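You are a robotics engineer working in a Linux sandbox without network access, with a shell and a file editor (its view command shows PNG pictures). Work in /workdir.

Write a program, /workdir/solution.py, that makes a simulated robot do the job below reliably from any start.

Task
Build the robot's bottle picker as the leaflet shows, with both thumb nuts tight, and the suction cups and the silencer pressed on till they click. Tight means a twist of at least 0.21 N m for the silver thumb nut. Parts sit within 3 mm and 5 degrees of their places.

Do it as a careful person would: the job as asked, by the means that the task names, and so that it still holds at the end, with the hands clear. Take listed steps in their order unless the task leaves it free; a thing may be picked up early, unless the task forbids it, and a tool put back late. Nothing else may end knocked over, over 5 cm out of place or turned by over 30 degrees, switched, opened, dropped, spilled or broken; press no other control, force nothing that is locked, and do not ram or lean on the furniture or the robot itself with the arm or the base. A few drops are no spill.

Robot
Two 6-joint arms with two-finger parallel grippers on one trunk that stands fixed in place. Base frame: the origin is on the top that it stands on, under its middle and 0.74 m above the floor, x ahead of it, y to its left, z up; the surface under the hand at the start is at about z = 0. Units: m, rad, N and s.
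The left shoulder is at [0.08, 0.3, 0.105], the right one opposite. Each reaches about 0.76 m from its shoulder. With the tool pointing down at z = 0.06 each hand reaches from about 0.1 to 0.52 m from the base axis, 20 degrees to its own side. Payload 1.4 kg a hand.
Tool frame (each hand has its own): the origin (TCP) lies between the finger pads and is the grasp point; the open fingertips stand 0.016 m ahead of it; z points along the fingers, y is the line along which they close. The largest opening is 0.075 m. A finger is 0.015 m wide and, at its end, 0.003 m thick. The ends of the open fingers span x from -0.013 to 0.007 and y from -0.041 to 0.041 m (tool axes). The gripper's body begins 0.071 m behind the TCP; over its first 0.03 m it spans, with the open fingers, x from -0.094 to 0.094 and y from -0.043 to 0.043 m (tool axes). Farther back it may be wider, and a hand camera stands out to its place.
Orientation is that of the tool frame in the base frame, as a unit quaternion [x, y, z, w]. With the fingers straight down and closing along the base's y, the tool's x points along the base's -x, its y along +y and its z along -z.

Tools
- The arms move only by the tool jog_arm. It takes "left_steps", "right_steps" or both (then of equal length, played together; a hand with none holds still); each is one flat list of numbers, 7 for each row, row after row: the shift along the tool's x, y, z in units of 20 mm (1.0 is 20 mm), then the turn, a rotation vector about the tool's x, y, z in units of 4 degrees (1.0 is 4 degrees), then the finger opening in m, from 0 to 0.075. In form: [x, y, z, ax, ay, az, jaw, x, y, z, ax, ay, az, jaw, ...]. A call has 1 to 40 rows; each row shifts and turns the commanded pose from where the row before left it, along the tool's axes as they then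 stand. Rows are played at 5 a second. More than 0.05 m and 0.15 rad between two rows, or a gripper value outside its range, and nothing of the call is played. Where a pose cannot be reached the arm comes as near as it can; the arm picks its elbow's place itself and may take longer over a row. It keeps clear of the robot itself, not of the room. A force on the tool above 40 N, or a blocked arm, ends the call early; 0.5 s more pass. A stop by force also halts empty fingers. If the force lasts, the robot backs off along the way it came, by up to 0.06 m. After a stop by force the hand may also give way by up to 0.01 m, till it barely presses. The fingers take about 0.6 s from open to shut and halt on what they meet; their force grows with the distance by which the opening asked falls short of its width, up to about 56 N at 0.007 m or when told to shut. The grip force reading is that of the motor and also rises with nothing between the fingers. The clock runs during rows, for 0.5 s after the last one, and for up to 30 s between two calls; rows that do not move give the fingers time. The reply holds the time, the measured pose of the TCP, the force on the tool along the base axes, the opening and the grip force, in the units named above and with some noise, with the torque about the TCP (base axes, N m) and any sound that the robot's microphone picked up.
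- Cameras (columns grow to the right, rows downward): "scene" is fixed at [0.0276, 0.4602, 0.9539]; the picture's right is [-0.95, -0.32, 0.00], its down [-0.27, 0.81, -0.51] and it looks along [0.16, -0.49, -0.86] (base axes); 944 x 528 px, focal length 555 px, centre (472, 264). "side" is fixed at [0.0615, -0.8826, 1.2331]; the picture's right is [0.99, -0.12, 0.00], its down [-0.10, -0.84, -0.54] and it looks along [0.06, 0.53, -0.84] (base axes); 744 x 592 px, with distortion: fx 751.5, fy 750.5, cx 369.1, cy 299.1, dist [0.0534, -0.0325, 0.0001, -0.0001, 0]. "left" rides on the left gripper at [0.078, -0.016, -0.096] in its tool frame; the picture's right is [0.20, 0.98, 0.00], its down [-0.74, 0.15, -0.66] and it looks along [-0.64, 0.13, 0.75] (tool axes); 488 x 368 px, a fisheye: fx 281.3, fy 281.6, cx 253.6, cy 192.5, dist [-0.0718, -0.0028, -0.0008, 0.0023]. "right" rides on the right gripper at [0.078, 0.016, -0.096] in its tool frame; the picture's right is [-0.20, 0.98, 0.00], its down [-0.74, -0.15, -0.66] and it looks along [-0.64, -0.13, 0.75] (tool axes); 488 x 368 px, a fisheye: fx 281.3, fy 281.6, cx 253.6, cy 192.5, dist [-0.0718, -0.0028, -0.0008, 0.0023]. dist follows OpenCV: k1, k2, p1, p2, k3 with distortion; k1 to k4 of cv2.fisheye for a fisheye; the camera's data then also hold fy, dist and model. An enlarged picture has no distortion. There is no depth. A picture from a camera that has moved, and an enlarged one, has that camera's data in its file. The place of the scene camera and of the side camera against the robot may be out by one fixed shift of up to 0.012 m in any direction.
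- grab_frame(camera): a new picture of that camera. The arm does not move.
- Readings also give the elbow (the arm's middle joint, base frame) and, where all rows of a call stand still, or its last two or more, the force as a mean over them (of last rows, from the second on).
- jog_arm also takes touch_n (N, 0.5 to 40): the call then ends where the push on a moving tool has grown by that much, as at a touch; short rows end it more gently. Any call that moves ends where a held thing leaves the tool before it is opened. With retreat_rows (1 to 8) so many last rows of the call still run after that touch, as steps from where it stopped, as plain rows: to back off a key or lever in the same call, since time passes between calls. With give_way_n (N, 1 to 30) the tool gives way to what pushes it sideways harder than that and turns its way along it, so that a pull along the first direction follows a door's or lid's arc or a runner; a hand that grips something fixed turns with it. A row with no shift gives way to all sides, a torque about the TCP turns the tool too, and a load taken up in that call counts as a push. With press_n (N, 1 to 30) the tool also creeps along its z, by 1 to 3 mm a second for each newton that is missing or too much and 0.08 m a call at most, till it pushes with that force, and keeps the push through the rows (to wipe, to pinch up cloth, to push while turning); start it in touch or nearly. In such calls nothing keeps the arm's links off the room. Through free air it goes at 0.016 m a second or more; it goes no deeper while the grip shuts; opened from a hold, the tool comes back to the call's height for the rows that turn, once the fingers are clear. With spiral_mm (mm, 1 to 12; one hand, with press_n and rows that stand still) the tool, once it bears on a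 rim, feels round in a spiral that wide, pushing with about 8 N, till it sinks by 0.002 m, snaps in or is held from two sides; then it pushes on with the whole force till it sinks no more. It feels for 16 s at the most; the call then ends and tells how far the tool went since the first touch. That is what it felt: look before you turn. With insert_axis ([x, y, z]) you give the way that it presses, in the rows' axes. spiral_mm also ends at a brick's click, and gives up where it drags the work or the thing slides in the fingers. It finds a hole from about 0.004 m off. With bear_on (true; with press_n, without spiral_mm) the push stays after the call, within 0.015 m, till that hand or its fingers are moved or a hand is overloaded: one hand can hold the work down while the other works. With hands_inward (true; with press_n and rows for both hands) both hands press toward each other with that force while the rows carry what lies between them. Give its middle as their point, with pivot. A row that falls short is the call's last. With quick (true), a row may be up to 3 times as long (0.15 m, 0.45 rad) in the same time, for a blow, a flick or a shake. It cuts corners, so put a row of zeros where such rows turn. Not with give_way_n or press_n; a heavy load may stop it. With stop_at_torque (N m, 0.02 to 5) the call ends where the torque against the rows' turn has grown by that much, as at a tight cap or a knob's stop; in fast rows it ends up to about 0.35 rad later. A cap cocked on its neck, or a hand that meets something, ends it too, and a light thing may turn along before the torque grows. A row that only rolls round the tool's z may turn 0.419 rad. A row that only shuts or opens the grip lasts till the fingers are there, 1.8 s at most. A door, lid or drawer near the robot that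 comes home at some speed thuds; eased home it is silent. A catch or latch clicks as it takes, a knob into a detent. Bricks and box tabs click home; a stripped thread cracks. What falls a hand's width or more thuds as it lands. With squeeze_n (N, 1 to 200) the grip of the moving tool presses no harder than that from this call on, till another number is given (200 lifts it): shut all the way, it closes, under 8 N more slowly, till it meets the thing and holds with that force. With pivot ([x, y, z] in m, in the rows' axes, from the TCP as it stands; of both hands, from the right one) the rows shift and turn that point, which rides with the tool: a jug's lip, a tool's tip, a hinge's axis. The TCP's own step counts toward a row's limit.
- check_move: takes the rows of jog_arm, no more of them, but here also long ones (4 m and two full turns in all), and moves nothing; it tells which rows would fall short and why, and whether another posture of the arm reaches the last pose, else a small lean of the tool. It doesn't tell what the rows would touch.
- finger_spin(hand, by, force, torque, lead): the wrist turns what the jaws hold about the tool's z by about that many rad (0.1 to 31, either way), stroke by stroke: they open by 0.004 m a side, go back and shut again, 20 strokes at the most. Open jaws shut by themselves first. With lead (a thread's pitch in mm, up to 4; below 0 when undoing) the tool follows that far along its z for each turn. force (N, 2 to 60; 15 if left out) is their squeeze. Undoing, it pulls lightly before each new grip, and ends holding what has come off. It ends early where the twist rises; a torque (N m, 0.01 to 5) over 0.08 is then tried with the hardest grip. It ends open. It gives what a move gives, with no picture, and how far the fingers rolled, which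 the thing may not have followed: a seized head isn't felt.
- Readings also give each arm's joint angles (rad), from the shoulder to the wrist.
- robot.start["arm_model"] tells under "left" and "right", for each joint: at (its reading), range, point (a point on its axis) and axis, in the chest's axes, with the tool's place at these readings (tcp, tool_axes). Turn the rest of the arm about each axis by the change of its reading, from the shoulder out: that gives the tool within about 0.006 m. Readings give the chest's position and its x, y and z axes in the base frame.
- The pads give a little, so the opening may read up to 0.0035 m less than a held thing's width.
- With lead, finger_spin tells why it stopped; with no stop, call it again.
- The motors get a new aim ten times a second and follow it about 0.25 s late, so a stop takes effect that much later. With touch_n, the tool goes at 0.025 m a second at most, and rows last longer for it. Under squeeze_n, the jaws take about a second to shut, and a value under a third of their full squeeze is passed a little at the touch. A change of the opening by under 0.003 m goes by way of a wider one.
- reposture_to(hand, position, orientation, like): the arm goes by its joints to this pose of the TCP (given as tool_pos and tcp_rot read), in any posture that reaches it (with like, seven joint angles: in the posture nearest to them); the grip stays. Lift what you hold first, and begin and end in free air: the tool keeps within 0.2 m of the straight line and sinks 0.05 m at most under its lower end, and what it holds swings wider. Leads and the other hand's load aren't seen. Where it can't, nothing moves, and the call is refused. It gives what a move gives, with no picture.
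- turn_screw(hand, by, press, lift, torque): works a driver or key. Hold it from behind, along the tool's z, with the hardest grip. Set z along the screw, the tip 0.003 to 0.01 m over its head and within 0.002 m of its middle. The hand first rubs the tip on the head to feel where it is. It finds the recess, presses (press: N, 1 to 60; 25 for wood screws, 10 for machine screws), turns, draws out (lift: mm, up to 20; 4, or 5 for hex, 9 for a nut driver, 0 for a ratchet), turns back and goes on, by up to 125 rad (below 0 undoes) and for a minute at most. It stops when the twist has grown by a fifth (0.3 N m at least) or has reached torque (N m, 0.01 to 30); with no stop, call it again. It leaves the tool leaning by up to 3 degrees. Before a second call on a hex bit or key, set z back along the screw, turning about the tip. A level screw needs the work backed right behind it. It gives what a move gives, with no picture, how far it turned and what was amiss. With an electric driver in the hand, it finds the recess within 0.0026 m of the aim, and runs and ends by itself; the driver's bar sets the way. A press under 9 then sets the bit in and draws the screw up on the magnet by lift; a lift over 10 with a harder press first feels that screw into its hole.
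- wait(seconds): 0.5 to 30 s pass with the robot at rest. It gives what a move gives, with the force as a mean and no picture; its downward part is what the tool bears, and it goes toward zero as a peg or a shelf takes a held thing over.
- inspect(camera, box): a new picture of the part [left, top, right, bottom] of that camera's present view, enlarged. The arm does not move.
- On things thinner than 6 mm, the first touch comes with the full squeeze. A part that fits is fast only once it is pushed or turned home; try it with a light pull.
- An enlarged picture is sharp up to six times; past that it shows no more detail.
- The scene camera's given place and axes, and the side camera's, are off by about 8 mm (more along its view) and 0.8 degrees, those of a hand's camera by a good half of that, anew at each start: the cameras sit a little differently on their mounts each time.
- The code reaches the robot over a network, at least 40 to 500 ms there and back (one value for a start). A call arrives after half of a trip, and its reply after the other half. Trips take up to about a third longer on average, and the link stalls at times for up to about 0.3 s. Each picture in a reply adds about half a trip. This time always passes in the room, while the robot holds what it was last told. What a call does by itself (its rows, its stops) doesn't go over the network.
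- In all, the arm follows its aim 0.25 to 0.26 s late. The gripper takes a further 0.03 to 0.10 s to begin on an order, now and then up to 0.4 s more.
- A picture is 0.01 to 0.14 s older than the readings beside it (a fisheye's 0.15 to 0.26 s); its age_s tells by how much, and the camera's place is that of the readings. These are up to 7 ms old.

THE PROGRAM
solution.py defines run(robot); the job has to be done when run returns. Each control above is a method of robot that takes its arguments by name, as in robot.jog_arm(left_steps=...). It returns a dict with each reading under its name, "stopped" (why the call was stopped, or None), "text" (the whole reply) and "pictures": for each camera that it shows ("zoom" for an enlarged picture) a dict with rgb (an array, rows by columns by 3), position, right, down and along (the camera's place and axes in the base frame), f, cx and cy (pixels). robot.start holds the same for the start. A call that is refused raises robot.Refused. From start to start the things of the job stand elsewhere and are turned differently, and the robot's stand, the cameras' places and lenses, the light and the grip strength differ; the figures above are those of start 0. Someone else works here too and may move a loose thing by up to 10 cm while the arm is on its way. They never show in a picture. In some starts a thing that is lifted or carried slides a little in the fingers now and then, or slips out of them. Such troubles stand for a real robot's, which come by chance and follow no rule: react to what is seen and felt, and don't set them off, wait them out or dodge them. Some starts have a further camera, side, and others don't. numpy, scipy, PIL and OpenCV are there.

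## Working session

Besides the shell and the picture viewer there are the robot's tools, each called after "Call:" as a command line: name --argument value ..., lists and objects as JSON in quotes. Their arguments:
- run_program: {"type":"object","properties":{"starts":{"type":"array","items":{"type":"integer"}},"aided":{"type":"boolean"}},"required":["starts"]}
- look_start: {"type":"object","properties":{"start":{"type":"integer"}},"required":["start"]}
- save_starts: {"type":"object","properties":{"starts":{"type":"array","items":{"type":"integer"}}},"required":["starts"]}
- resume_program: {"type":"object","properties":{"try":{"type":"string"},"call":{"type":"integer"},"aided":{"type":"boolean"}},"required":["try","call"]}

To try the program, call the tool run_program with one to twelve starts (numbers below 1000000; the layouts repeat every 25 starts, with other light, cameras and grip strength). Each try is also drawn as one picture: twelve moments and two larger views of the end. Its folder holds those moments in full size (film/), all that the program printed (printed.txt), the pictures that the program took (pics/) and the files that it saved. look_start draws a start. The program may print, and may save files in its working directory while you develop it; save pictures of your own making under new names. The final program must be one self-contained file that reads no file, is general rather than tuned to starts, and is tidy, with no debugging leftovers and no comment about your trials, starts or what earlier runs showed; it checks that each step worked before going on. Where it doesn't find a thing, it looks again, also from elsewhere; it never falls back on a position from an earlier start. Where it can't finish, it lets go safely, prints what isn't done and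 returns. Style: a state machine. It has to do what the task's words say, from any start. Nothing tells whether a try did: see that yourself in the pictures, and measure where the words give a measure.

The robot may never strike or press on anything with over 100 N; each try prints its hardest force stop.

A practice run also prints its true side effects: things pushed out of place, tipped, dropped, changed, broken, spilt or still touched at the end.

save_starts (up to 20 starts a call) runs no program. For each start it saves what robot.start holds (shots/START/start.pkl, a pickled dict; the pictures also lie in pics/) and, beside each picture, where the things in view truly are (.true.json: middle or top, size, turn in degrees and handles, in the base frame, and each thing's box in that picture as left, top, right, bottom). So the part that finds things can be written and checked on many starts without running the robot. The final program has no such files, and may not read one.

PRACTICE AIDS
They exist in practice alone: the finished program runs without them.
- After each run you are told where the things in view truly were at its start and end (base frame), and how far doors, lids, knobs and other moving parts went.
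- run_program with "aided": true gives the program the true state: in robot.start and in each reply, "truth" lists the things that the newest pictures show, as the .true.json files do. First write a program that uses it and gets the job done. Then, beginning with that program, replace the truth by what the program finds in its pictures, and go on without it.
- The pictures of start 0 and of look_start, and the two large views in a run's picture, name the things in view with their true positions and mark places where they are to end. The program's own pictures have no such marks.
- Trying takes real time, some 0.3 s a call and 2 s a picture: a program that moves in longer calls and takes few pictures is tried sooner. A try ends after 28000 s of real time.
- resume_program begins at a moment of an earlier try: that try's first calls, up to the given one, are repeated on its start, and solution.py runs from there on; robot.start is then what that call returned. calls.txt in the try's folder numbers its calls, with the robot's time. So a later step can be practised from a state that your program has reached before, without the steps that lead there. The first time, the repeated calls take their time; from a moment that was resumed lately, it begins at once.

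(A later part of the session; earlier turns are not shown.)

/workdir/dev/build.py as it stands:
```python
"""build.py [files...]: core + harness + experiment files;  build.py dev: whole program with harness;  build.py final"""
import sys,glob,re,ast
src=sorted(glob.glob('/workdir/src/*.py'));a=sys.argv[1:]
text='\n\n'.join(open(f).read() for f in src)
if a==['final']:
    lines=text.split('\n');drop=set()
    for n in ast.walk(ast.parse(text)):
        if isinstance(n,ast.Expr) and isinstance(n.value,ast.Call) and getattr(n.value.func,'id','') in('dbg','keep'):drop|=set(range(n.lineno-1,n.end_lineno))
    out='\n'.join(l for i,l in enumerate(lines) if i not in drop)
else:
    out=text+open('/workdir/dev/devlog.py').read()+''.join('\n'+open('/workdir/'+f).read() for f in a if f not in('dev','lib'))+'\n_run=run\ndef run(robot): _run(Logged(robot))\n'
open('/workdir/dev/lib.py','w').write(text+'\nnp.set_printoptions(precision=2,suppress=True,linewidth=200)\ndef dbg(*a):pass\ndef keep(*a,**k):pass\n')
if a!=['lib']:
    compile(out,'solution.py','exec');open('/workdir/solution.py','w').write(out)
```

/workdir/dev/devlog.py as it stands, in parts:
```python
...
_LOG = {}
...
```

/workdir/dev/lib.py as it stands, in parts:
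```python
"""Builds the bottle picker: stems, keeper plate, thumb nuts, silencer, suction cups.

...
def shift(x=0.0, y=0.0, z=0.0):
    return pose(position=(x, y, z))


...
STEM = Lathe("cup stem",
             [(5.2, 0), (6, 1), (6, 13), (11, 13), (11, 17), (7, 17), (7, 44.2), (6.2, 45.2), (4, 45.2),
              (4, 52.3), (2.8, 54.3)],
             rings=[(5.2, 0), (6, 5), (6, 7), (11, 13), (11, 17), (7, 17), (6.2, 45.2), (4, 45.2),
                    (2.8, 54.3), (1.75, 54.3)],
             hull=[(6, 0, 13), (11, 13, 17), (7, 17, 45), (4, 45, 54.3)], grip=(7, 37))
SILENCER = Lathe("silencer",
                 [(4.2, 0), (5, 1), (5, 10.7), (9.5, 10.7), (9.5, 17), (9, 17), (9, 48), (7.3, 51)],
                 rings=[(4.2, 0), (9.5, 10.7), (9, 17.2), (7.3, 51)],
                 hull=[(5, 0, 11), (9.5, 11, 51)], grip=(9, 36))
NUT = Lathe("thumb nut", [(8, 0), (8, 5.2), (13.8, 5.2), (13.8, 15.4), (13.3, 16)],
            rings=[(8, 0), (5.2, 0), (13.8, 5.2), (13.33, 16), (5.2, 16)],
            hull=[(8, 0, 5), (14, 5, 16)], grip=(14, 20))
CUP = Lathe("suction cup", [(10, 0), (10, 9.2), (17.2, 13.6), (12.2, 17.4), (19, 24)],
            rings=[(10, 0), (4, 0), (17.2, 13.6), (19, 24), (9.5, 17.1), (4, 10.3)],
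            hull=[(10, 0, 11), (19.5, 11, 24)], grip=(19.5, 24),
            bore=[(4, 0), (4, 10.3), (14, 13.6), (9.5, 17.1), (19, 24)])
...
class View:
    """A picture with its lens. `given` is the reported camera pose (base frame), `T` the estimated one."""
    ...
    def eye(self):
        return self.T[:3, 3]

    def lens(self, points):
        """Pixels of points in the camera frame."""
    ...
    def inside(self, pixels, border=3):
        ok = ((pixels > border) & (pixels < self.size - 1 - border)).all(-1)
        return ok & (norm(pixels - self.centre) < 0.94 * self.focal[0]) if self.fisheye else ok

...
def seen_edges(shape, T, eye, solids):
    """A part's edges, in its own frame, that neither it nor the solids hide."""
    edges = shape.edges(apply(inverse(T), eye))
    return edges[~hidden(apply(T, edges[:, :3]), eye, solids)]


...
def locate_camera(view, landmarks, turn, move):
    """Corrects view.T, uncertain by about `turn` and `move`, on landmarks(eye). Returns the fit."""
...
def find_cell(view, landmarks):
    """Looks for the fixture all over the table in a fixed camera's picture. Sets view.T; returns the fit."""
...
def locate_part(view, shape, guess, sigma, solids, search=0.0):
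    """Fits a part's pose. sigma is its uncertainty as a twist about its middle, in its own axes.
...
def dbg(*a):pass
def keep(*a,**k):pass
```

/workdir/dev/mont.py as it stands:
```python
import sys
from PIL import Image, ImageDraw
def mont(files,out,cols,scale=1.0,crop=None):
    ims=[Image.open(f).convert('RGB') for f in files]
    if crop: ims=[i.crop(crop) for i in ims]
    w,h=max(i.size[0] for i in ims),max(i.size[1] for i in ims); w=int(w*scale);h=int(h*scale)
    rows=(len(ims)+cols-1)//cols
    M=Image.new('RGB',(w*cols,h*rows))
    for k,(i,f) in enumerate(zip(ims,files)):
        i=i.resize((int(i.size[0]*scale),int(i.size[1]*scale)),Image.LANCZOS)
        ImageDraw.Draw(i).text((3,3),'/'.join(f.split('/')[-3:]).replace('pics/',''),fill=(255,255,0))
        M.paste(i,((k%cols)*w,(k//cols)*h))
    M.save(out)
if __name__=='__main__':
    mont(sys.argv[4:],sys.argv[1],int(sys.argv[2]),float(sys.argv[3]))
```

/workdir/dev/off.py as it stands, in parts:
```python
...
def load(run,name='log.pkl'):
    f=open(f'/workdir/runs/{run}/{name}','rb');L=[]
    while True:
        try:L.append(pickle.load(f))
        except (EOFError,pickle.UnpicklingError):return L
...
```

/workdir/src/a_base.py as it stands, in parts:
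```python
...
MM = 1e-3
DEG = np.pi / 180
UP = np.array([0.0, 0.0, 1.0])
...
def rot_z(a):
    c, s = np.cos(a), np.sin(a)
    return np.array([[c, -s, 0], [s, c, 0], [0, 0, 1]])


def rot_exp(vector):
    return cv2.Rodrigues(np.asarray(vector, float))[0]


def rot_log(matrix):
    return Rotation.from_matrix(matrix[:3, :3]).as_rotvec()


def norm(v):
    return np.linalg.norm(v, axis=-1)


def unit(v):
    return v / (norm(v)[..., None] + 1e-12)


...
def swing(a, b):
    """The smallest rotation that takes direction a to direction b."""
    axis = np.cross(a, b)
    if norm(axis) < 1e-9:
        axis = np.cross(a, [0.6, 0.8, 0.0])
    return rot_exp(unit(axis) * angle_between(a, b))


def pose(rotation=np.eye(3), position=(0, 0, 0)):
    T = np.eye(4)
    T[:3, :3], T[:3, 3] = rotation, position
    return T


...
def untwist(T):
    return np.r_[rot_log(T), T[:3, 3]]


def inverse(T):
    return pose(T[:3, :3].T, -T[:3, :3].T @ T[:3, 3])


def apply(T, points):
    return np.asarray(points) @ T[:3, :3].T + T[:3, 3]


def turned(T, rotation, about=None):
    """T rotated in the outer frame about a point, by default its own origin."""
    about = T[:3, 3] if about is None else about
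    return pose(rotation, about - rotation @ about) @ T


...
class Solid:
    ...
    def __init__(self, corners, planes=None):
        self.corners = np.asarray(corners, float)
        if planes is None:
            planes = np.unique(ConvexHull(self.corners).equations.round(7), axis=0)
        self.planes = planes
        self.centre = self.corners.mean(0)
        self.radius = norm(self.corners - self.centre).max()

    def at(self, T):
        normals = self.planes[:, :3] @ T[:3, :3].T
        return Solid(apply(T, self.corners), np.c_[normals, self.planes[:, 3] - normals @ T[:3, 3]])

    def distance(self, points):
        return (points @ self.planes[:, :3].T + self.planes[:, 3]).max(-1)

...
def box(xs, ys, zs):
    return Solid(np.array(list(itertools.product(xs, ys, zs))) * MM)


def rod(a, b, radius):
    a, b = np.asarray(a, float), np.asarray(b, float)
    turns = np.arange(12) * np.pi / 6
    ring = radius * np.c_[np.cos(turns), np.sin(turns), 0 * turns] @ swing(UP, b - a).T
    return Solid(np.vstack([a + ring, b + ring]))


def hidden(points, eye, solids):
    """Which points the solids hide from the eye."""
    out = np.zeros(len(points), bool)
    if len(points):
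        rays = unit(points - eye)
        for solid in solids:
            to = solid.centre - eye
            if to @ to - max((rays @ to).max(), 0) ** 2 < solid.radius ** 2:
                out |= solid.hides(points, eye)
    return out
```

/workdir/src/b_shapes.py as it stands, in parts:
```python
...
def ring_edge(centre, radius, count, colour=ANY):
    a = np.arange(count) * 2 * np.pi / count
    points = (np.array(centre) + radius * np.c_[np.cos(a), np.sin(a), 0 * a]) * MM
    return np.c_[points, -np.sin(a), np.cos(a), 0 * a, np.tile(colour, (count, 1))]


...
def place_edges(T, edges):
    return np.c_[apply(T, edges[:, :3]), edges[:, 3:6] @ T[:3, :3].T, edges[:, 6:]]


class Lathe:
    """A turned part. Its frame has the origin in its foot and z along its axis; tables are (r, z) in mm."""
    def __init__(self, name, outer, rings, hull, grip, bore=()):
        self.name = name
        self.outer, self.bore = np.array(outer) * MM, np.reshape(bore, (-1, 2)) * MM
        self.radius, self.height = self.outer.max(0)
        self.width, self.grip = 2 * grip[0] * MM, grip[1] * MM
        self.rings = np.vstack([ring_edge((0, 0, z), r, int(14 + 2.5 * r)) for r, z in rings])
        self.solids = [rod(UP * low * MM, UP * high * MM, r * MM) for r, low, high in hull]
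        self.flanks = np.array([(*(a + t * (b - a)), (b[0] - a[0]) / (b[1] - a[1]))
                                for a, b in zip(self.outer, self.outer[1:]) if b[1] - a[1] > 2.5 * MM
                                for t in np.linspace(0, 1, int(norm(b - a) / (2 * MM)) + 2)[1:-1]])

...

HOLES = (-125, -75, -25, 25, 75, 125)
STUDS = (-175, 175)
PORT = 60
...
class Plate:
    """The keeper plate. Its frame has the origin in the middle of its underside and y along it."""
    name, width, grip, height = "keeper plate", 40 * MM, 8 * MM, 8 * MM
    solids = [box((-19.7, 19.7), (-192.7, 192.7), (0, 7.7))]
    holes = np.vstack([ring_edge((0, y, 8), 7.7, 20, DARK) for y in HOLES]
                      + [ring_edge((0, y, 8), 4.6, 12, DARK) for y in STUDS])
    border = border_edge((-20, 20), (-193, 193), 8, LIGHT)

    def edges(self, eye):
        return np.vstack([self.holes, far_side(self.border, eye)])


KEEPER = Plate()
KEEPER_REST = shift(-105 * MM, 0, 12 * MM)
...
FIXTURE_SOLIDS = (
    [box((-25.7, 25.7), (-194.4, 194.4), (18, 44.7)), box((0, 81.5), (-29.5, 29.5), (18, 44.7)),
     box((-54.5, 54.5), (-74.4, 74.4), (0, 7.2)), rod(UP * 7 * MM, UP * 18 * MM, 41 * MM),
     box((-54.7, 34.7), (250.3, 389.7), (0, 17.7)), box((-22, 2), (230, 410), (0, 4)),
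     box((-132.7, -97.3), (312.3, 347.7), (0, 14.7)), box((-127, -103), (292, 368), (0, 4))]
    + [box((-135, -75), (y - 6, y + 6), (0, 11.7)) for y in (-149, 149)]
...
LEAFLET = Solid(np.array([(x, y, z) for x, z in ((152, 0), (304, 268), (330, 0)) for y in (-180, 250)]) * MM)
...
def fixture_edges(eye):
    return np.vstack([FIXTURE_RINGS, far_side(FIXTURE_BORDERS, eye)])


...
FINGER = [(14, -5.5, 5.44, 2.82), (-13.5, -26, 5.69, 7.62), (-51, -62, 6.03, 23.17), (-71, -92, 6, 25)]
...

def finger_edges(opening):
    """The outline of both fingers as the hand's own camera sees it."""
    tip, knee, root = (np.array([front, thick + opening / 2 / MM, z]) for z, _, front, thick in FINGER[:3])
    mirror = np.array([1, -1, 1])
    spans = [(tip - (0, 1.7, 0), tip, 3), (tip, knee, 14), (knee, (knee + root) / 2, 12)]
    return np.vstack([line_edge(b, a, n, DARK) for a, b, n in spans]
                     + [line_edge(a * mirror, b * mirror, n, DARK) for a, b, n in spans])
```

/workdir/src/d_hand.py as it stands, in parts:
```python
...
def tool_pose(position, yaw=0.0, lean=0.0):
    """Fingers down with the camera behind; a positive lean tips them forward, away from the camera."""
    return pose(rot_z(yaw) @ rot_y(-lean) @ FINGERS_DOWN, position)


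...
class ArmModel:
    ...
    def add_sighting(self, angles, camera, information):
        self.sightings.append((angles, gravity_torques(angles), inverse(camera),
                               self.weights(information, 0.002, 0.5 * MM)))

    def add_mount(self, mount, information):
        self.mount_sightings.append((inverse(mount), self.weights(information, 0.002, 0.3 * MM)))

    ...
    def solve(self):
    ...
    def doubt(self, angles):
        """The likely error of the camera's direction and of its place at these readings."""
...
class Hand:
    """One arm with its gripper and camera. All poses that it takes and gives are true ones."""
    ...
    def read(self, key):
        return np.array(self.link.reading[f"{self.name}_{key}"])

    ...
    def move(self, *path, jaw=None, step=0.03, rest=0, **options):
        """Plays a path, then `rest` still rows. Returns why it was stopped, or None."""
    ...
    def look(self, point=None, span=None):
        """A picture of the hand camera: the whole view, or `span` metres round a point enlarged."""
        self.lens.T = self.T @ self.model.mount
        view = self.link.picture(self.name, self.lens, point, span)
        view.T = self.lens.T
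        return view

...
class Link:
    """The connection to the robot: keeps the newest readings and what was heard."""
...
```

```bash
cd /workdir && ls runs/006_start0/pics/*.png | tail -8 && python3 dev/mont.py pics/m1.png 3 0.8 $(ls runs/006_start0/pics/*.png | tail -6)
```

```text
runs/006_start0/pics/048_zoom.png
runs/006_start0/pics/053_right.png
runs/006_start0/pics/054_zoom.png
runs/006_start0/pics/059_right.png
runs/006_start0/pics/060_zoom.png
runs/006_start0/pics/066_right.png
runs/006_start0/pics/067_zoom.png
runs/006_start0/pics/072_right.png
```

View /workdir/pics/m1.png

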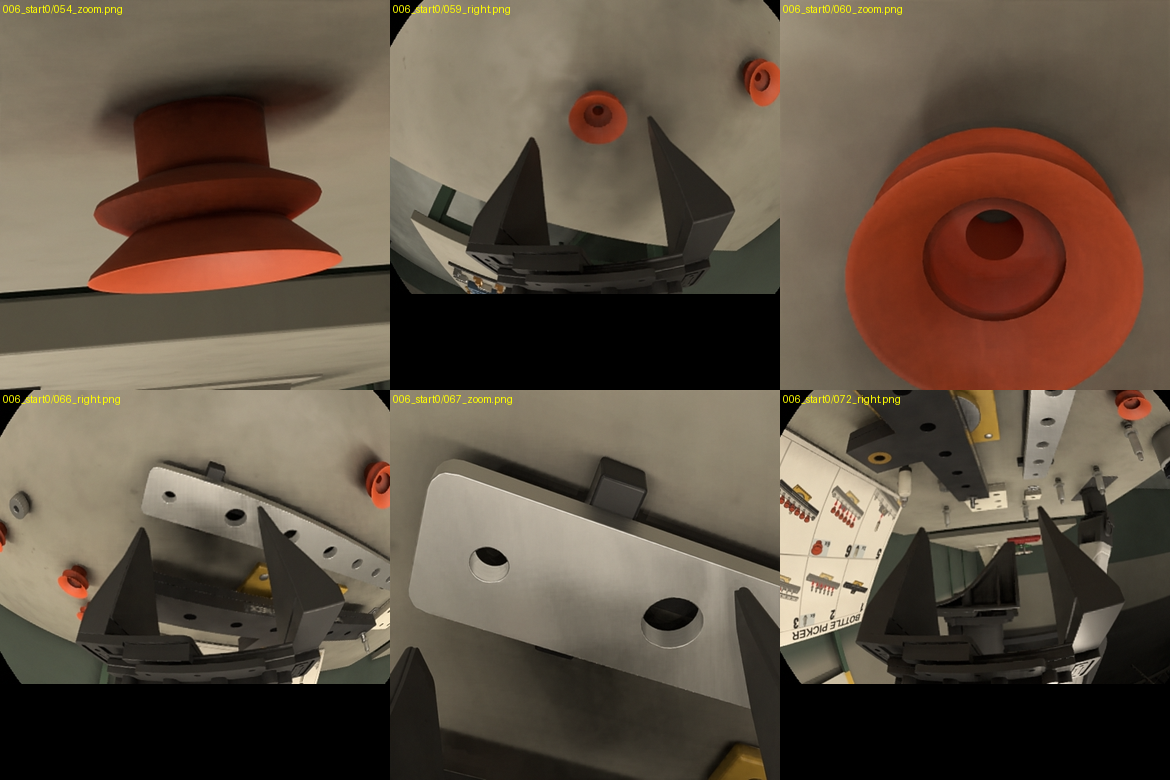

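```bash
cd /workdir && python3 - <<'EOF'
s=open('src/b_shapes.py').read()
s=s.replace('''def finger_edges(opening):''','''def lattice(xs, ys, zs, spacing):
    """Points on the faces of a box given in mm."""
    axes = [np.linspace(a, b, int((b - a) / spacing) + 2) for a, b in (xs, ys, zs)]
    points = np.array(list(itertools.product(*axes)))
    return points[((points == points.min(0)) | (points == points.max(0))).any(1)] * MM


def finger_points():
    z, back, front, thick = np.transpose(FINGER[::-1])
    return np.array([(x, y, level) for level in (16, 11, 6, 0, -7, -14, -22, -31, -41, -51, -61, -71)
                     for x in np.linspace(np.interp(level, z, back), 6, 3 + (16 - level) // 11)
                     for y in (0, np.interp(level, z, thick))]) * MM


FINGER_POINTS = finger_points()
BODY_POINTS = np.vstack([lattice((-97, 10), (-48, 48), (-104, -69), 17), lattice((20, 100), (-36, 36), (-125, -76), 19),
                         lattice((-95, 5), (-40, 40), (-200, -125), 30)])


def gripper_points(opening):
    finger = FINGER_POINTS + (0, opening / 2, 0)
    return np.vstack([finger, finger * (1, -1, 1), BODY_POINTS])


def finger_edges(opening):''')
s=s.replace('''        self.flanks = np''','''        self.points = np.vstack([solid.corners[::2] for solid in self.solids])
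        self.flanks = np''')
s=s.replace('''    holes = np.vstack([ring_edge((0, y, 8)''','''    points = lattice((-20, 20), (-193, 193), (0, 8), 14)
    holes = np.vstack([ring_edge((0, y, 8)''')
s=s.replace('''
HOLES = (''','''STUD = Lathe("stud", [(9.5, 0), (9.5, 4), (4, 4), (4, 19.5), (3, 20.5)], rings=[(9.5, 4), (4, 19.5)],
             hull=[(9.5, 0, 4), (4, 4, 20.5)], grip=(4, 12))

HOLES = (''')
open('src/b_shapes.py','w').write(s)
EOF
cat > src/e_world.py <<'EOF'
# ----------------------------------------------------------------------------------- the table's state

class Part:
    """A loose or fitted part and where it is believed to be."""

    def __init__(self, shape, T):
        self.shape, self.fitted, self.failures = shape, False, 0
        self.put(T)

    def put(self, T):
        self.T, self.solids = T, [solid.at(T) for solid in self.shape.solids]
        self.middle = apply(T, UP * self.shape.height / 2)
        self.upright = T[2, 2] > 0.97


class World:
    """Everything that stands on the table."""

    def __init__(self):
        self.keeper = Part(KEEPER, KEEPER_REST)
        self.parts, self.fixed = [self.keeper], FIXTURE_SOLIDS + [LEAFLET]

    def add_robot(self, base):
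        stands = [rod((0, 0, 0), (0, 0, 0.1), 0.06), rod((0, 0, 0.05), (-0.16, 0, 0.55), 0.04)]
        for y in (-0.3, 0.3):
            stands += [box((22, 98), (y / MM - 103, y / MM + 103), (0, 22)), rod((0.06, y, 0), (0.06, y, 0.15), 0.06)]
        self.fixed = FIXTURE_SOLIDS + [LEAFLET] + [solid.at(base) for solid in stands]

    def solids(self, but=()):
        return self.fixed + [solid for part in self.parts if part not in but for solid in part.solids]

    def landmarks(self, eye, screens=()):
        """Visible edges of what stands in a known place."""
        solids = list(screens) + self.solids()
        edges = fixture_edges(eye)
        tables = [edges[~hidden(edges[:, :3], eye, solids)]]
        for part in self.parts:
            if part.fitted or part is self.keeper:
                others = [solid for solid in solids if solid not in part.solids]
                tables.append(place_edges(part.T, seen_edges(part.shape, part.T, eye, others)))
        return np.vstack(tables)

    def clearance(self, points, but=(), enough=0.03):
        """The distance from points to the nearest thing, the table included."""
        gap = min(enough, points[:, 2].min())
        low, high = points.min(0), points.max(0)
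        for solid in self.solids(but):
            if (solid.low < high + max(gap, 0)).all() and (solid.high > low - max(gap, 0)).all():
                gap = min(gap, solid.distance(points).min())
        return gap


class Trouble(Exception):
    """A step did not work out."""


def ease(hand, T, margin=0.04):
    """T, leaning away from the shoulder as little as it takes to be within reach."""
    out = T[:2, 3] - hand.model.base[:2, 3]
    axis = unit(np.array([out[1], -out[0], 0]))
    for lean in np.arange(0, 70, 2) * DEG:
        leaning = turned(T, rot_exp(axis * lean))
        if hand.model.margin(leaning) > margin:
            return leaning
    return None


def sweep(hand, A, B, height):
    """Poses from A up to a height, round the shoulder and down to B; None if out of reach."""
    centre = hand.model.base[:3, 3] * (1, 1, 0)

    def polar(T):
        x, y, z = T[:3, 3] - centre
        tilt = swing(UP, rot_z(-np.arctan2(y, x)) @ -T[:3, 2])
        level = tilt.T @ rot_z(-np.arctan2(y, x)) @ T[:3, :3] @ FINGERS_DOWN
        return np.array([np.arctan2(y, x), np.hypot(x, y), z, *rot_log(tilt)[:2], np.arctan2(level[1, 0], level[0, 0])])

    def cartesian(p):
        return pose(rot_z(p[0]) @ rot_exp([p[3], p[4], 0]) @ rot_z(p[5]) @ FINGERS_DOWN,
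                    centre + rot_z(p[0]) @ (p[1], 0, p[2]))

    corners = np.array([polar(A), polar(A), polar(B), polar(B)])
    corners[1:3, 2] = np.maximum(corners[1:3, 2], height)
    margin = min(0.04, hand.model.margin(A), hand.model.margin(B)) - 0.005
    path = []
    for a, b in zip(corners, corners[1:]):
        d = b - a
        length = max(norm(d[:3] * (max(a[1], b[1]), 1, 1)) / 0.04, norm([d[3], d[4], d[0] + d[5]]) / 0.13)
        count = int(np.ceil(length - 1e-6))
        path += [ease(hand, cartesian(a + d * (k + 1) / count), margin) for k in range(count)]
    return None if any(T is None for T in path) else path


def travel(world, hand, T, jaw=None, but=(), rest=1):
    """Moves a hand, with what it holds, over everything on the table to a pose."""
    points = gripper_points(hand.opening)
    if hand.held:
        points = np.vstack([points, apply(hand.hold, hand.held.shape.points)])
    elif jaw is not None:
        points = np.vstack([points, gripper_points(jaw)[:2 * len(FINGER_POINTS)]])
    start, ways = hand.goal, []
    needed = min(0.018, *(world.clearance(apply(end, points), but) - 2 * MM for end in (start, T)))
    for height in (0.06, 0.09, 0.12, 0.15, 0.18, 0.22, 0.27):
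        path = sweep(hand, start, T, height)
        if path is not None:
            ways.append((min(world.clearance(apply(P, points), but) for P in path + [T]), path))
            if ways[-1][0] >= needed:
                break
    gap, path = max(ways, key=lambda way: way[0], default=(-1, None))
    if gap < min(needed, 2 * MM):
        raise Trouble(f"no free way for the {hand.name} hand")
    stopped = hand.move(*path, jaw=jaw, step=0.048, rest=rest)
    if stopped:
        raise Trouble(f"the {hand.name} hand was stopped on its way: {stopped}")


def sight(world, hand, point=None, span=None):
    """Takes a picture and fixes the camera's place on the fixture. Returns the view and whether that worked."""
    hand.trim = np.eye(4)
    view, screens = hand.look(point, span), hand.solids()
    if hand.held:
        screens += [solid.at(hand.T @ hand.hold) for solid in hand.held.shape.solids]
    guess, (turn, move) = view.T, hand.model.doubt(hand.angles)
    fit = locate_camera(view, lambda eye: world.landmarks(eye, screens), turn + 0.003, move + MM)
    good = fit.count > 45 and fit.support > 0.6
    dbg("sight", hand.name, fit.count, fit.support, untwist(inverse(guess) @ view.T) / MM)
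    if good:
        hand.model.add_sighting(hand.angles, view.T, fit.information)
    else:
        view.T = guess
    keep("view", T=view.T)
    return view, good


def calibrate(world, hand):
    """Teaches the arm model: first the camera against the fingers, then the arm against the fixture."""
    model = hand.model
    for jaw in (0.06, 0.02):
        hand.move(jaw=jaw, rest=4)
        view, outline = hand.look(apply(hand.T, (0, 0, -0.01)), 0.1), finger_edges(hand.opening)
        view.T = model.first_mount
        fit = locate_camera(view, lambda eye: outline, 0.007, 0.006)
        dbg("mount", fit.count, fit.support, untwist(inverse(model.first_mount) @ view.T) / MM)
        if fit.support > 0.6:
            model.add_mount(view.T, fit.information)
    model.solve()
    marks, posts = world.landmarks(UP)[:, :3], []
    for x, y, z, roll in itertools.product((-0.17, -0.1, -0.03), np.arange(-0.3, 0.41, 0.05), (0.12, 0.15), (-1, 0, 1)):
        T = tool_pose((x, y, z), np.arctan2(y - model.base[1, 3], x - model.base[0, 3]) + 1.1 * roll)
        if model.margin(T) > 0.03 and world.clearance(apply(T, gripper_points(0.02))) > 0.025:
            hand.lens.T = T @ model.mount
            pixels = hand.lens.pixels(marks)
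            posts.append(((hand.lens.inside(pixels, 25) & (pixels[:, 1] < hand.lens.centre[1])).sum(), T))
    posts = [T for count, T in sorted(posts, key=lambda post: -post[0]) if count > 0.4 * max(p[0] for p in posts)]
    angles, chosen = np.array([model.angles(T) for T in posts]) * (2, 1, 1, 1, 1, 0.5), [0]
    for _ in range(5):
        chosen.append(norm(angles[:, None] - angles[chosen]).min(1).argmax())
    views = []
    for k in [0] + sorted(chosen[1:], key=lambda k: angles[k, 5]):
        travel(world, hand, ease(hand, posts[k]))
        views.append(sight(world, hand)[0])
        model.solve()
    dbg("model", model.x / MM)
    if len(model.sightings) < 3:
        raise Trouble(f"the {hand.name} camera does not find the fixture")
    return views


def park(world, hand):
    base = hand.model.base[:3, 3] * (1, 1, 0)
    yaw = hand.side * 1.45
    T = ease(hand, tool_pose(base + rot_z(yaw) @ (0.26, 0, 0.15), yaw))
    if norm(hand.T[:3, 3] - T[:3, 3]) > 0.03:
        travel(world, hand, T, rest=0)
EOF
python3 - <<'EOF'
s=open('/workdir/src/a_base.py').read()
s=s.replace('''        self.centre = self.corners.mean(0)
''','''        self.centre, self.low, self.high = self.corners.mean(0), self.corners.min(0), self.corners.max(0)
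''')
open('/workdir/src/a_base.py','w').write(s)
EOF
python3 -c "
import pickle
L=[];f=open('/workdir/runs/006_start0/log.pkl','rb')
for i in range(4):L.append(pickle.load(f))
print(L[0][3]['truth'][:3]);print(L[2][3]['text']);print(L[2][3].keys(), len(L[2][3]['truth']));print(L[3][3]['text'],L[3][3]['pictures'],len(L[3][3]['truth']))"
```

```text
[{'name': 'cup stem', 'centre': [0.174, 0.203, 0.027], 'size': [0.022, 0.022, 0.054], 'yaw': -23.0, 'tilt': 0, 'foot_top_z': [0.0, 0.055]}, {'name': 'cup stem', 'centre': [0.439, 0.091, 0.027], 'size': [0.022, 0.022, 0.054], 'yaw': 93.0, 'tilt': 0, 'foot_top_z': [0.0, 0.055]}, {'name': 'cup stem', 'centre': [0.108, 0.146, 0.027], 'size': [0.022, 0.022, 0.054], 'yaw': 88.0, 'tilt': 0, 'foot_top_z': [0.0, 0.055]}]
t: 4.1
left_tool_pos: [0.4004, 0.3094, 0.0508]
left_tcp_rot: [-0.043, 0.939, 0.015, 0.34]
left_force: [-0.7, 0.6, 0.6]
left_mean force: [-0.01, -0.03, 0.24]
left_ft_torque: [-0.02, 0.01, -0.03]
left_width: 0.075
left_grip_force: 0.1
left_joint angles: [-0.01, -0.11, 0.0, 2.346, 0.215, 1.623, 0.063]
left_elbow: [0.0526, 0.2987, 0.3674]
right_tool_pos: [0.3983, -0.2975, 0.1313]
right_tcp_rot: [0.003, 1.0, 0.003, 0.002]
right_force: [0.6, 0.5, 0.6]
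right_mean force: [0.05, 0.17, 0.05]
right_ft_torque: [0.04, -0.02, 0.02]
right_width: 0.0749
right_grip_force: 0.0
right_joint angles: [0.003, 0.435, 0.0, 1.269, 1.435, 1.566, 0.01]
right_elbow: [0.1883, -0.3035, 0.3459]
left joints allow a turn about the tool's z of: [2.269, -2.094]
chest position: [0.0001, 0.0, 0.1049]
chest axes: [[1.0, 0.0, 0.0], [0.0, 1.0, 0.0], [0.0, 0.0, 1.0]]
dict_keys(['stopped', 'text', 't', 'left_tool_pos', 'left_tcp_rot', 'left_force', 'left_mean force', 'left_ft_torque', 'left_width', 'left_grip_force', 'left_joint angles', 'left_elbow', 'right_tool_pos', 'right_tcp_rot', 'right_force', 'right_mean force', 'right_ft_torque', 'right_width', 'right_grip_force', 'right_joint angles', 'right_elbow', "left joints allow a turn about the tool's z of", 'chest position', 'chest axes', 'truth', 'pictures']) 16
taken {'left': {'position': array([0.2804, 0.2814, 0.0742]), 'right': array([-0.2453,  0.9608, -0.1293]), 'down': array([0.1339, 0.1656, 0.9771]), 'along': array([ 0.9601,  0.2223, -0.1693]), 'f': 281.3, 'cx': 253.6, 'cy': 192.5, 'fy': 281.6, 'dist': array([-0.0718, -0.0028, -0.0008,  0.0023]), 'model': 'fisheye', 'age_s': 0.202}} 16
```

```bash
cd /workdir && cat > exp/common.py <<'EOF'
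SHAPES={'cup stem':STEM,'suction cup':CUP,'silver thumb nut':NUT,'exhaust silencer':SILENCER,'keeper plate':KEEPER}
class X:
    def __init__(s,robot,names=('left','right')):
        s.link=Link(robot);s.world=w=World()
        kp=np.array([t for t in robot.start['truth'] if 'keeper' in t['name']][0]['centre']);s.B=shift(-kp[0]-.105,-kp[1],0)
        v=View(robot.start['pictures']['scene']);find_cell(v,w.landmarks);base=v.T@inverse(v.given)
        base=pose(rot_z(rot_log(base)[2]),base[:3,3]*(1,1,0))
        w.add_robot(s.B)
        s.hands={n:Hand(s.link,n,base) for n in('left','right')}
        for t in robot.start['truth']:
            sh=SHAPES.get(t['name'])
            if sh and sh is not KEEPER and t['tilt']<5: w.parts.append(Part(sh,s.B@shift(*t['centre'][:2],t['foot_top_z'][0])))
        park(w,s.hands['right'])
        for n in ('left','right'):
            if n in names: calibrate(w,s.hands[n])
            park(w,s.hands[n])
    def true(s,shape,p):
        c=[(norm(apply(s.B,t['centre'])-p),t) for t in _LOG['truth'] if SHAPES.get(t['name']) is shape]
        if not c: return None
        t=min(c,key=lambda x:x[0])[1];return apply(s.B,t['centre'])*1e3,t['tilt'],t['yaw'],t['foot_top_z']
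    def state(s,h,tag,part=None):
        dbg(tag,h.name,'T',h.T[:3,3]*1e3,'aim-read',untwist(inverse(h.read_pose)@h.aim)*1e3,'F',h.read('force'),'M',h.read('ft_torque'),'w',h.opening*1e3,'g',h.read('grip_force'),'t',s.link.reading['t'],s.true(part.shape,(h.T@h.hold)[:3,3] if h.held else part.middle) if part else '')
    def plan_grasp(s,h,part,grip=None):
        best=None;sh=part.shape
        for yaw in ((-np.pi/2,np.pi/2) if sh is KEEPER else np.arange(0,360,15)*DEG):
            T=tool_pose(part.T[:3,3]+UP*(grip or sh.grip),yaw);m=min(h.model.margin(T),h.model.margin(shift(z=.035)@T))
            if m<.03:continue
            P=apply(T,gripper_points(sh.width+.014));P[:,2]=np.maximum(P[:,2],.012);c=s.world.clearance(P,[part])
            sc=min(c,.008)*100+min(m,.3)-.05*abs(h.model.angles(T)[5])
            if c>.002 and(best is None or sc>best[0]):best=(sc,T)
        return best and best[1]
    def plan_place(s,h,hold,G,sh):
        best=None
        for yaw in ((0,np.pi) if sh is KEEPER else np.arange(0,360,15)*DEG):
            T=G@pose(rot_z(yaw))@inverse(hold);m=min(h.model.margin(T),h.model.margin(shift(z=.025)@T))
            if m<.03:continue
            P=apply(T,gripper_points(sh.width+.008));c=s.world.clearance(P,[h.held])
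            sc=min(c,.008)*100+min(m,.3)-.05*abs(h.model.angles(T)[5])
            if c>.0 and(best is None or sc>best[0]):best=(sc,T)
        return best and best[1]
    def choose(s,shape,G,names=('left','right')):
        for n in names:
            h=s.hands[n]
            for p in s.world.parts:
                if p.shape is shape and not p.fitted:
                    T=s.plan_grasp(h,p)
                    if T is not None and s.plan_place(h,inverse(T)@p.T,G,shape) is not None: return h,p
        return None,None
    def pick(s,h,part,grip=None,squeeze=200):
        w=s.world;sh=part.shape
        for o in s.hands.values():
            if o is not h: park(w,o)
        T=s.plan_grasp(h,part,grip);up=shift(z=sh.height-(grip or sh.grip)+.026)
        travel(w,h,ease(h,up@T),jaw=min(.075,sh.width+.03),rest=2)
        if sh is KEEPER:
            v,ok=sight(w,h);h.trim=v.T@inverse(h.T@h.model.mount);P=part.T
        else:
            h.trim=np.eye(4);v=h.look(part.middle,.08)
            P,fit=locate_part(v,sh,part.T,(.01,.01,1e-4,.02,.02,.002),h.solids()+w.solids([part]),.012);keep('part',T=v.T,P=P,shape=sh.name)
            dbg('locate',sh.name,fit.count,fit.support,untwist(inverse(part.T)@P)*1e3)
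        T=shift(*(P[:3,3]-part.T[:3,3]))@T;part.put(shift(*P[:3,3]))
        h.move(ease(h,up@T),T,jaw=sh.width+.014,step=.012);s.state(h,'down',part)
        h.move(jaw=0,rest=3,squeeze_n=squeeze);h.held=part;h.hold=inverse(h.T)@part.T;h.hold[1,3]=0;s.state(h,'shut',part)
    def hover(s,h,G,height):
        w=s.world;part=h.held;sh=part.shape
        T=s.plan_place(h,h.hold,G,sh);part.put(shift(5,5,5))
        travel(w,h,ease(h,shift(z=height)@T),rest=2,but=[part]);s.state(h,'hover',part)
        v,ok=sight(w,h,*(() if sh is KEEPER else(apply(h.T@h.hold,UP*sh.height*.2),.11)));h.trim=v.T@inverse(h.T@h.model.mount)
        g=h.T@h.hold
        if sh is not KEEPER: g=g@pose(rot_z(np.arctan2(*(inverse(h.hold)[:2,0][::-1]))))
        P,fit=locate_part(v,sh,g,(.03,.03,.03,.003,.003,.002) if sh is KEEPER else(.01,.05,1e-4,.003,.001,.001),h.solids(),.004);keep('part',T=v.T,P=P,shape=sh.name)
        dbg('held',sh.name,fit.count,fit.support,untwist(inverse(g)@P)*1e3,'mid',apply(P,UP*sh.height/2)*1e3,s.true(sh,P[:3,3]))
        h.hold=inverse(h.T)@P
        R=swing(P[:3,2],UP)@P[:3,:3]
        if sh is KEEPER:R=rot_z(0 if R[0,0]>0 else np.pi)
        return pose(R,G[:3,3])@inverse(h.hold)
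    def release(s,h,G,extra=.008,fitted=True):
        part=h.held;h.move(jaw=part.shape.width+extra,rest=3);h.held=None;part.put(G);part.fitted=fitted
        h.move(ease(h,shift(z=part.shape.height-part.shape.grip+.03)@h.goal),step=.015,rest=1);h.look(part.middle,.1);s.state(h,'released',part)
    def relay(s,shape,G):
        for n,o in(('left','right'),('right','left')):
            h,b=s.hands[n],s.hands[o]
            for p in s.world.parts:
                if p.shape is shape and not p.fitted and s.plan_grasp(h,p) is not None:
                    hold=inverse(s.plan_grasp(h,p))@p.T
                    for x,y in itertools.product((.16,.14,.12,.23),(0,.03,-.03,.06,-.06)):
                        S=s.B@shift(x,y,0);q=Part(shape,S)
                        if s.world.clearance(apply(S,shape.points)*(1,1,0)+(0,0,.014),[p])>.012 and s.plan_grasp(b,q) is not None and s.plan_place(h,hold,S,shape) is not None:
                            s.pick(h,p);T=s.hover(h,S,.015);h.move(shift(z=-.003)@T,step=.004,touch_n=4);s.state(h,'set',p);s.release(h,S,.014,False);return
        raise Trouble('no relay')
    def get(s,shape,G,**kw):
        h,p=s.choose(shape,G)
        if h is None: s.relay(shape,G);h,p=s.choose(shape,G)
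        s.pick(h,p,**kw);return h,p
EOF
cat > exp/e4.py <<'EOF'
def run(robot):
    s=X(robot)
    for y in (125,75,25):
        G=shift(0,y*MM,32*MM);h,p=s.get(STEM,G)
        T=s.hover(h,G,.025)
        h.move(shift(z=.018)@T,rest=1);s.state(h,'above',p)
        h.move(shift(z=-.003)@T,step=.004,touch_n=6);s.state(h,'touch',p);dbg('depth',(h.T[2,3]-T[2,3])*1e3)
        h.move(rest=3);s.state(h,'rest',p)
        s.release(h,G)
    G=shift(.06,0,.0343);h,p=s.get(SILENCER,G);T=s.hover(h,G,.022)
    h.move(shift(z=.015)@T,rest=1);s.state(h,'above',p)
    h.move(shift(z=-.003)@T,step=.004,touch_n=6);s.state(h,'touch',p);dbg('depth',(h.T[2,3]-T[2,3])*1e3)
    for k in range(8):
        st=h.move(shift(z=-.0015)@h.goal,rest=2);s.state(h,'push',p);dbg('depth',(h.T[2,3]-T[2,3])*1e3)
        if st:break
    s.release(h,G)
EOF
python3 dev/build.py exp/common.py exp/e4.py
```

```text
(no output)
```

Call:
run_program --starts '[0]' --aided true

```text
start 0: the program crashed; ended at 0 s after 0 calls; force stops 0; side effects: none; picture: runs/007_start0/film.png
truly, at the start (base frame, m): cup stem middle [0.174, 0.203, 0.027], turned -23.0 degrees; cup stem middle [0.439, 0.091, 0.027], turned 93.0 degrees; cup stem middle [0.108, 0.146, 0.027], turned 88.0 degrees; cup stem middle [0.111, -0.007, 0.027], turned 45.0 degrees; cup stem middle [0.43, 0.313, 0.027], turned 26.0 degrees; cup stem middle [0.234, 0.357, 0.027], turned -108.0 degrees; keeper plate middle [0.23, -0.05, 0.016], turned -90.0 degrees; suction cup middle [0.456, -0.295, 0.014], turned -176.0 degrees; suction cup middle [0.243, -0.549, 0.014], turned 97.0 degrees; suction cup middle [0.35, -0.451, 0.014], turned -30.0 degrees; suction cup middle [0.144, -0.071, 0.014], turned 141.0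 degrees; suction cup middle [0.402, -0.231, 0.014], turned -88.0 degrees; suction cup middle [0.376, -0.31, 0.014], turned 66.0 degrees; silver thumb nut middle [0.383, 0.153, 0.008], turned -97.0 degrees; silver thumb nut middle [0.29, -0.386, 0.008], turned -110.0 degrees; exhaust silencer middle [0.416, 0.051, 0.026], turned 44.0 degrees
truly, at the end (base frame, m): cup stem middle [0.174, 0.203, 0.027], turned -23.0 degrees; cup stem middle [0.439, 0.091, 0.027], turned 93.0 degrees; cup stem middle [0.108, 0.146, 0.027], turned 88.0 degrees; cup stem middle [0.111, -0.007, 0.027], turned 45.0 degrees; cup stem middle [0.43, 0.313, 0.027], turned 26.0 degrees; cup stem middle [0.234, 0.357, 0.027], turned -108.0 degrees; keeper plate middle [0.23, -0.05, 0.016], turned -90.0 degrees; suction cup middle [0.456, -0.295, 0.014], turned -176.0 degrees; suction cup middle [0.243, -0.549, 0.014], turned 97.0 degrees; suction cup middle [0.35, -0.451, 0.014], turned -30.0 degrees; suction cup middle [0.144, -0.071, 0.014], turned 141.0 degrees; suction cup middle [0.402, -0.231, 0.014], turned -88.0 degrees; suction cup middle [0.376, -0.31, 0.014], turned 66.0 degrees; silver thumb nut middle [0.383, 0.153, 0.008], turned -97.0 degrees; silver thumb nut middle [0.29, -0.386, 0.008], turned -110.0 degrees; exhaust silencer middle [0.416, 0.051, 0.026], turned 44.0 degrees
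Traceback (most recent call last):
  File "solution.py", line 257, in <module>
    class Plate:
  File "solution.py", line 261, in Plate
    points = lattice((-20, 20), (-193, 193), (0, 8), 14)
             ^^^^^^^
NameError: name 'lattice' is not defined
```

```bash
cd /workdir && python3 - <<'EOF'
s=open('src/b_shapes.py').read()
i=s.index('def lattice');j=s.index('def finger_points')
lat=s[i:j];open('src/b_shapes.py','w').write(s[:i]+s[j:])
a=open('src/a_base.py').read()
open('src/a_base.py','w').write(a.replace('def hidden(',lat+'def hidden('))
b=open('dev/build.py').read()
b=b.replace("compile(out,'solution.py','exec');","""G={};code=compile(out,'solution.py','exec');exec(code,G)
    import dis,builtins
    def walk(c):
        for i in dis.get_instructions(c):
            if i.opname=='LOAD_GLOBAL' and i.argval not in G and not hasattr(builtins,i.argval): print('UNDEFINED',i.argval,'in',c.co_name)
        for k in c.co_consts:
            if hasattr(k,'co_code'): walk(k)
    walk(code);""")
open('dev/build.py','w').write(b)
EOF
python3 dev/build.py exp/common.py exp/e4.py
```

```text
(no output)
```

Call:
run_program --starts '[0]' --aided true

```text
start 0: the program ran to its end; ended at 202 s after 101 calls; force stops 0; side effects: none; picture: runs/008_start0/film.png
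truly, at the start (base frame, m): cup stem middle [0.174, 0.203, 0.027], turned -23.0 degrees; cup stem middle [0.439, 0.091, 0.027], turned 93.0 degrees; cup stem middle [0.108, 0.146, 0.027], turned 88.0 degrees; cup stem middle [0.111, -0.007, 0.027], turned 45.0 degrees; cup stem middle [0.43, 0.313, 0.027], turned 26.0 degrees; cup stem middle [0.234, 0.357, 0.027], turned -108.0 degrees; keeper plate middle [0.23, -0.05, 0.016], turned -90.0 degrees; suction cup middle [0.456, -0.295, 0.014], turned -176.0 degrees; suction cup middle [0.243, -0.549, 0.014], turned 97.0 degrees; suction cup middle [0.35, -0.451, 0.014], turned -30.0 degrees; suction cup middle [0.144, -0.071, 0.014], turned 141.0 degrees; suction cup middle [0.402, -0.231, 0.014], turned -88.0 degrees; suction cup middle [0.376, -0.31, 0.014], turned 66.0 degrees; silver thumb nut middle [0.383, 0.153, 0.008], turned -97.0 degrees; silver thumb nut middle [0.29, -0.386, 0.008], turned -110.0 degrees; exhaust silencer middle [0.416, 0.051, 0.026], turned 44.0 degrees
truly, at the end (base frame, m): cup stem middle [0.335, 0.076, 0.059], turned -68.0 degrees; cup stem middle [0.335, 0.026, 0.059], turned 78.0 degrees; cup stem middle [0.335, -0.025, 0.059], turned 163.0 degrees; cup stem middle [0.111, -0.007, 0.027], turned 45.0 degrees; cup stem middle [0.43, 0.313, 0.027], turned 26.0 degrees; cup stem middle [0.234, 0.357, 0.027], turned -108.0 degrees; keeper plate middle [0.23, -0.05, 0.016], turned -90.0 degrees; suction cup middle [0.456, -0.295, 0.014], turned -176.0 degrees; suction cup middle [0.243, -0.549, 0.014], turned 97.0 degrees; suction cup middle [0.35, -0.451, 0.014], turned -30.0 degrees; suction cup middle [0.144, -0.071, 0.014], turned 141.0 degrees; suction cup middle [0.402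, -0.231, 0.014], turned -88.0 degrees; suction cup middle [0.376, -0.31, 0.014], turned 66.0 degrees; silver thumb nut middle [0.383, 0.153, 0.008], turned -97.0 degrees; silver thumb nut middle [0.29, -0.386, 0.008], turned -110.0 degrees; exhaust silencer middle [0.41, 0.022, 0.009], turned -12.0 degrees
```

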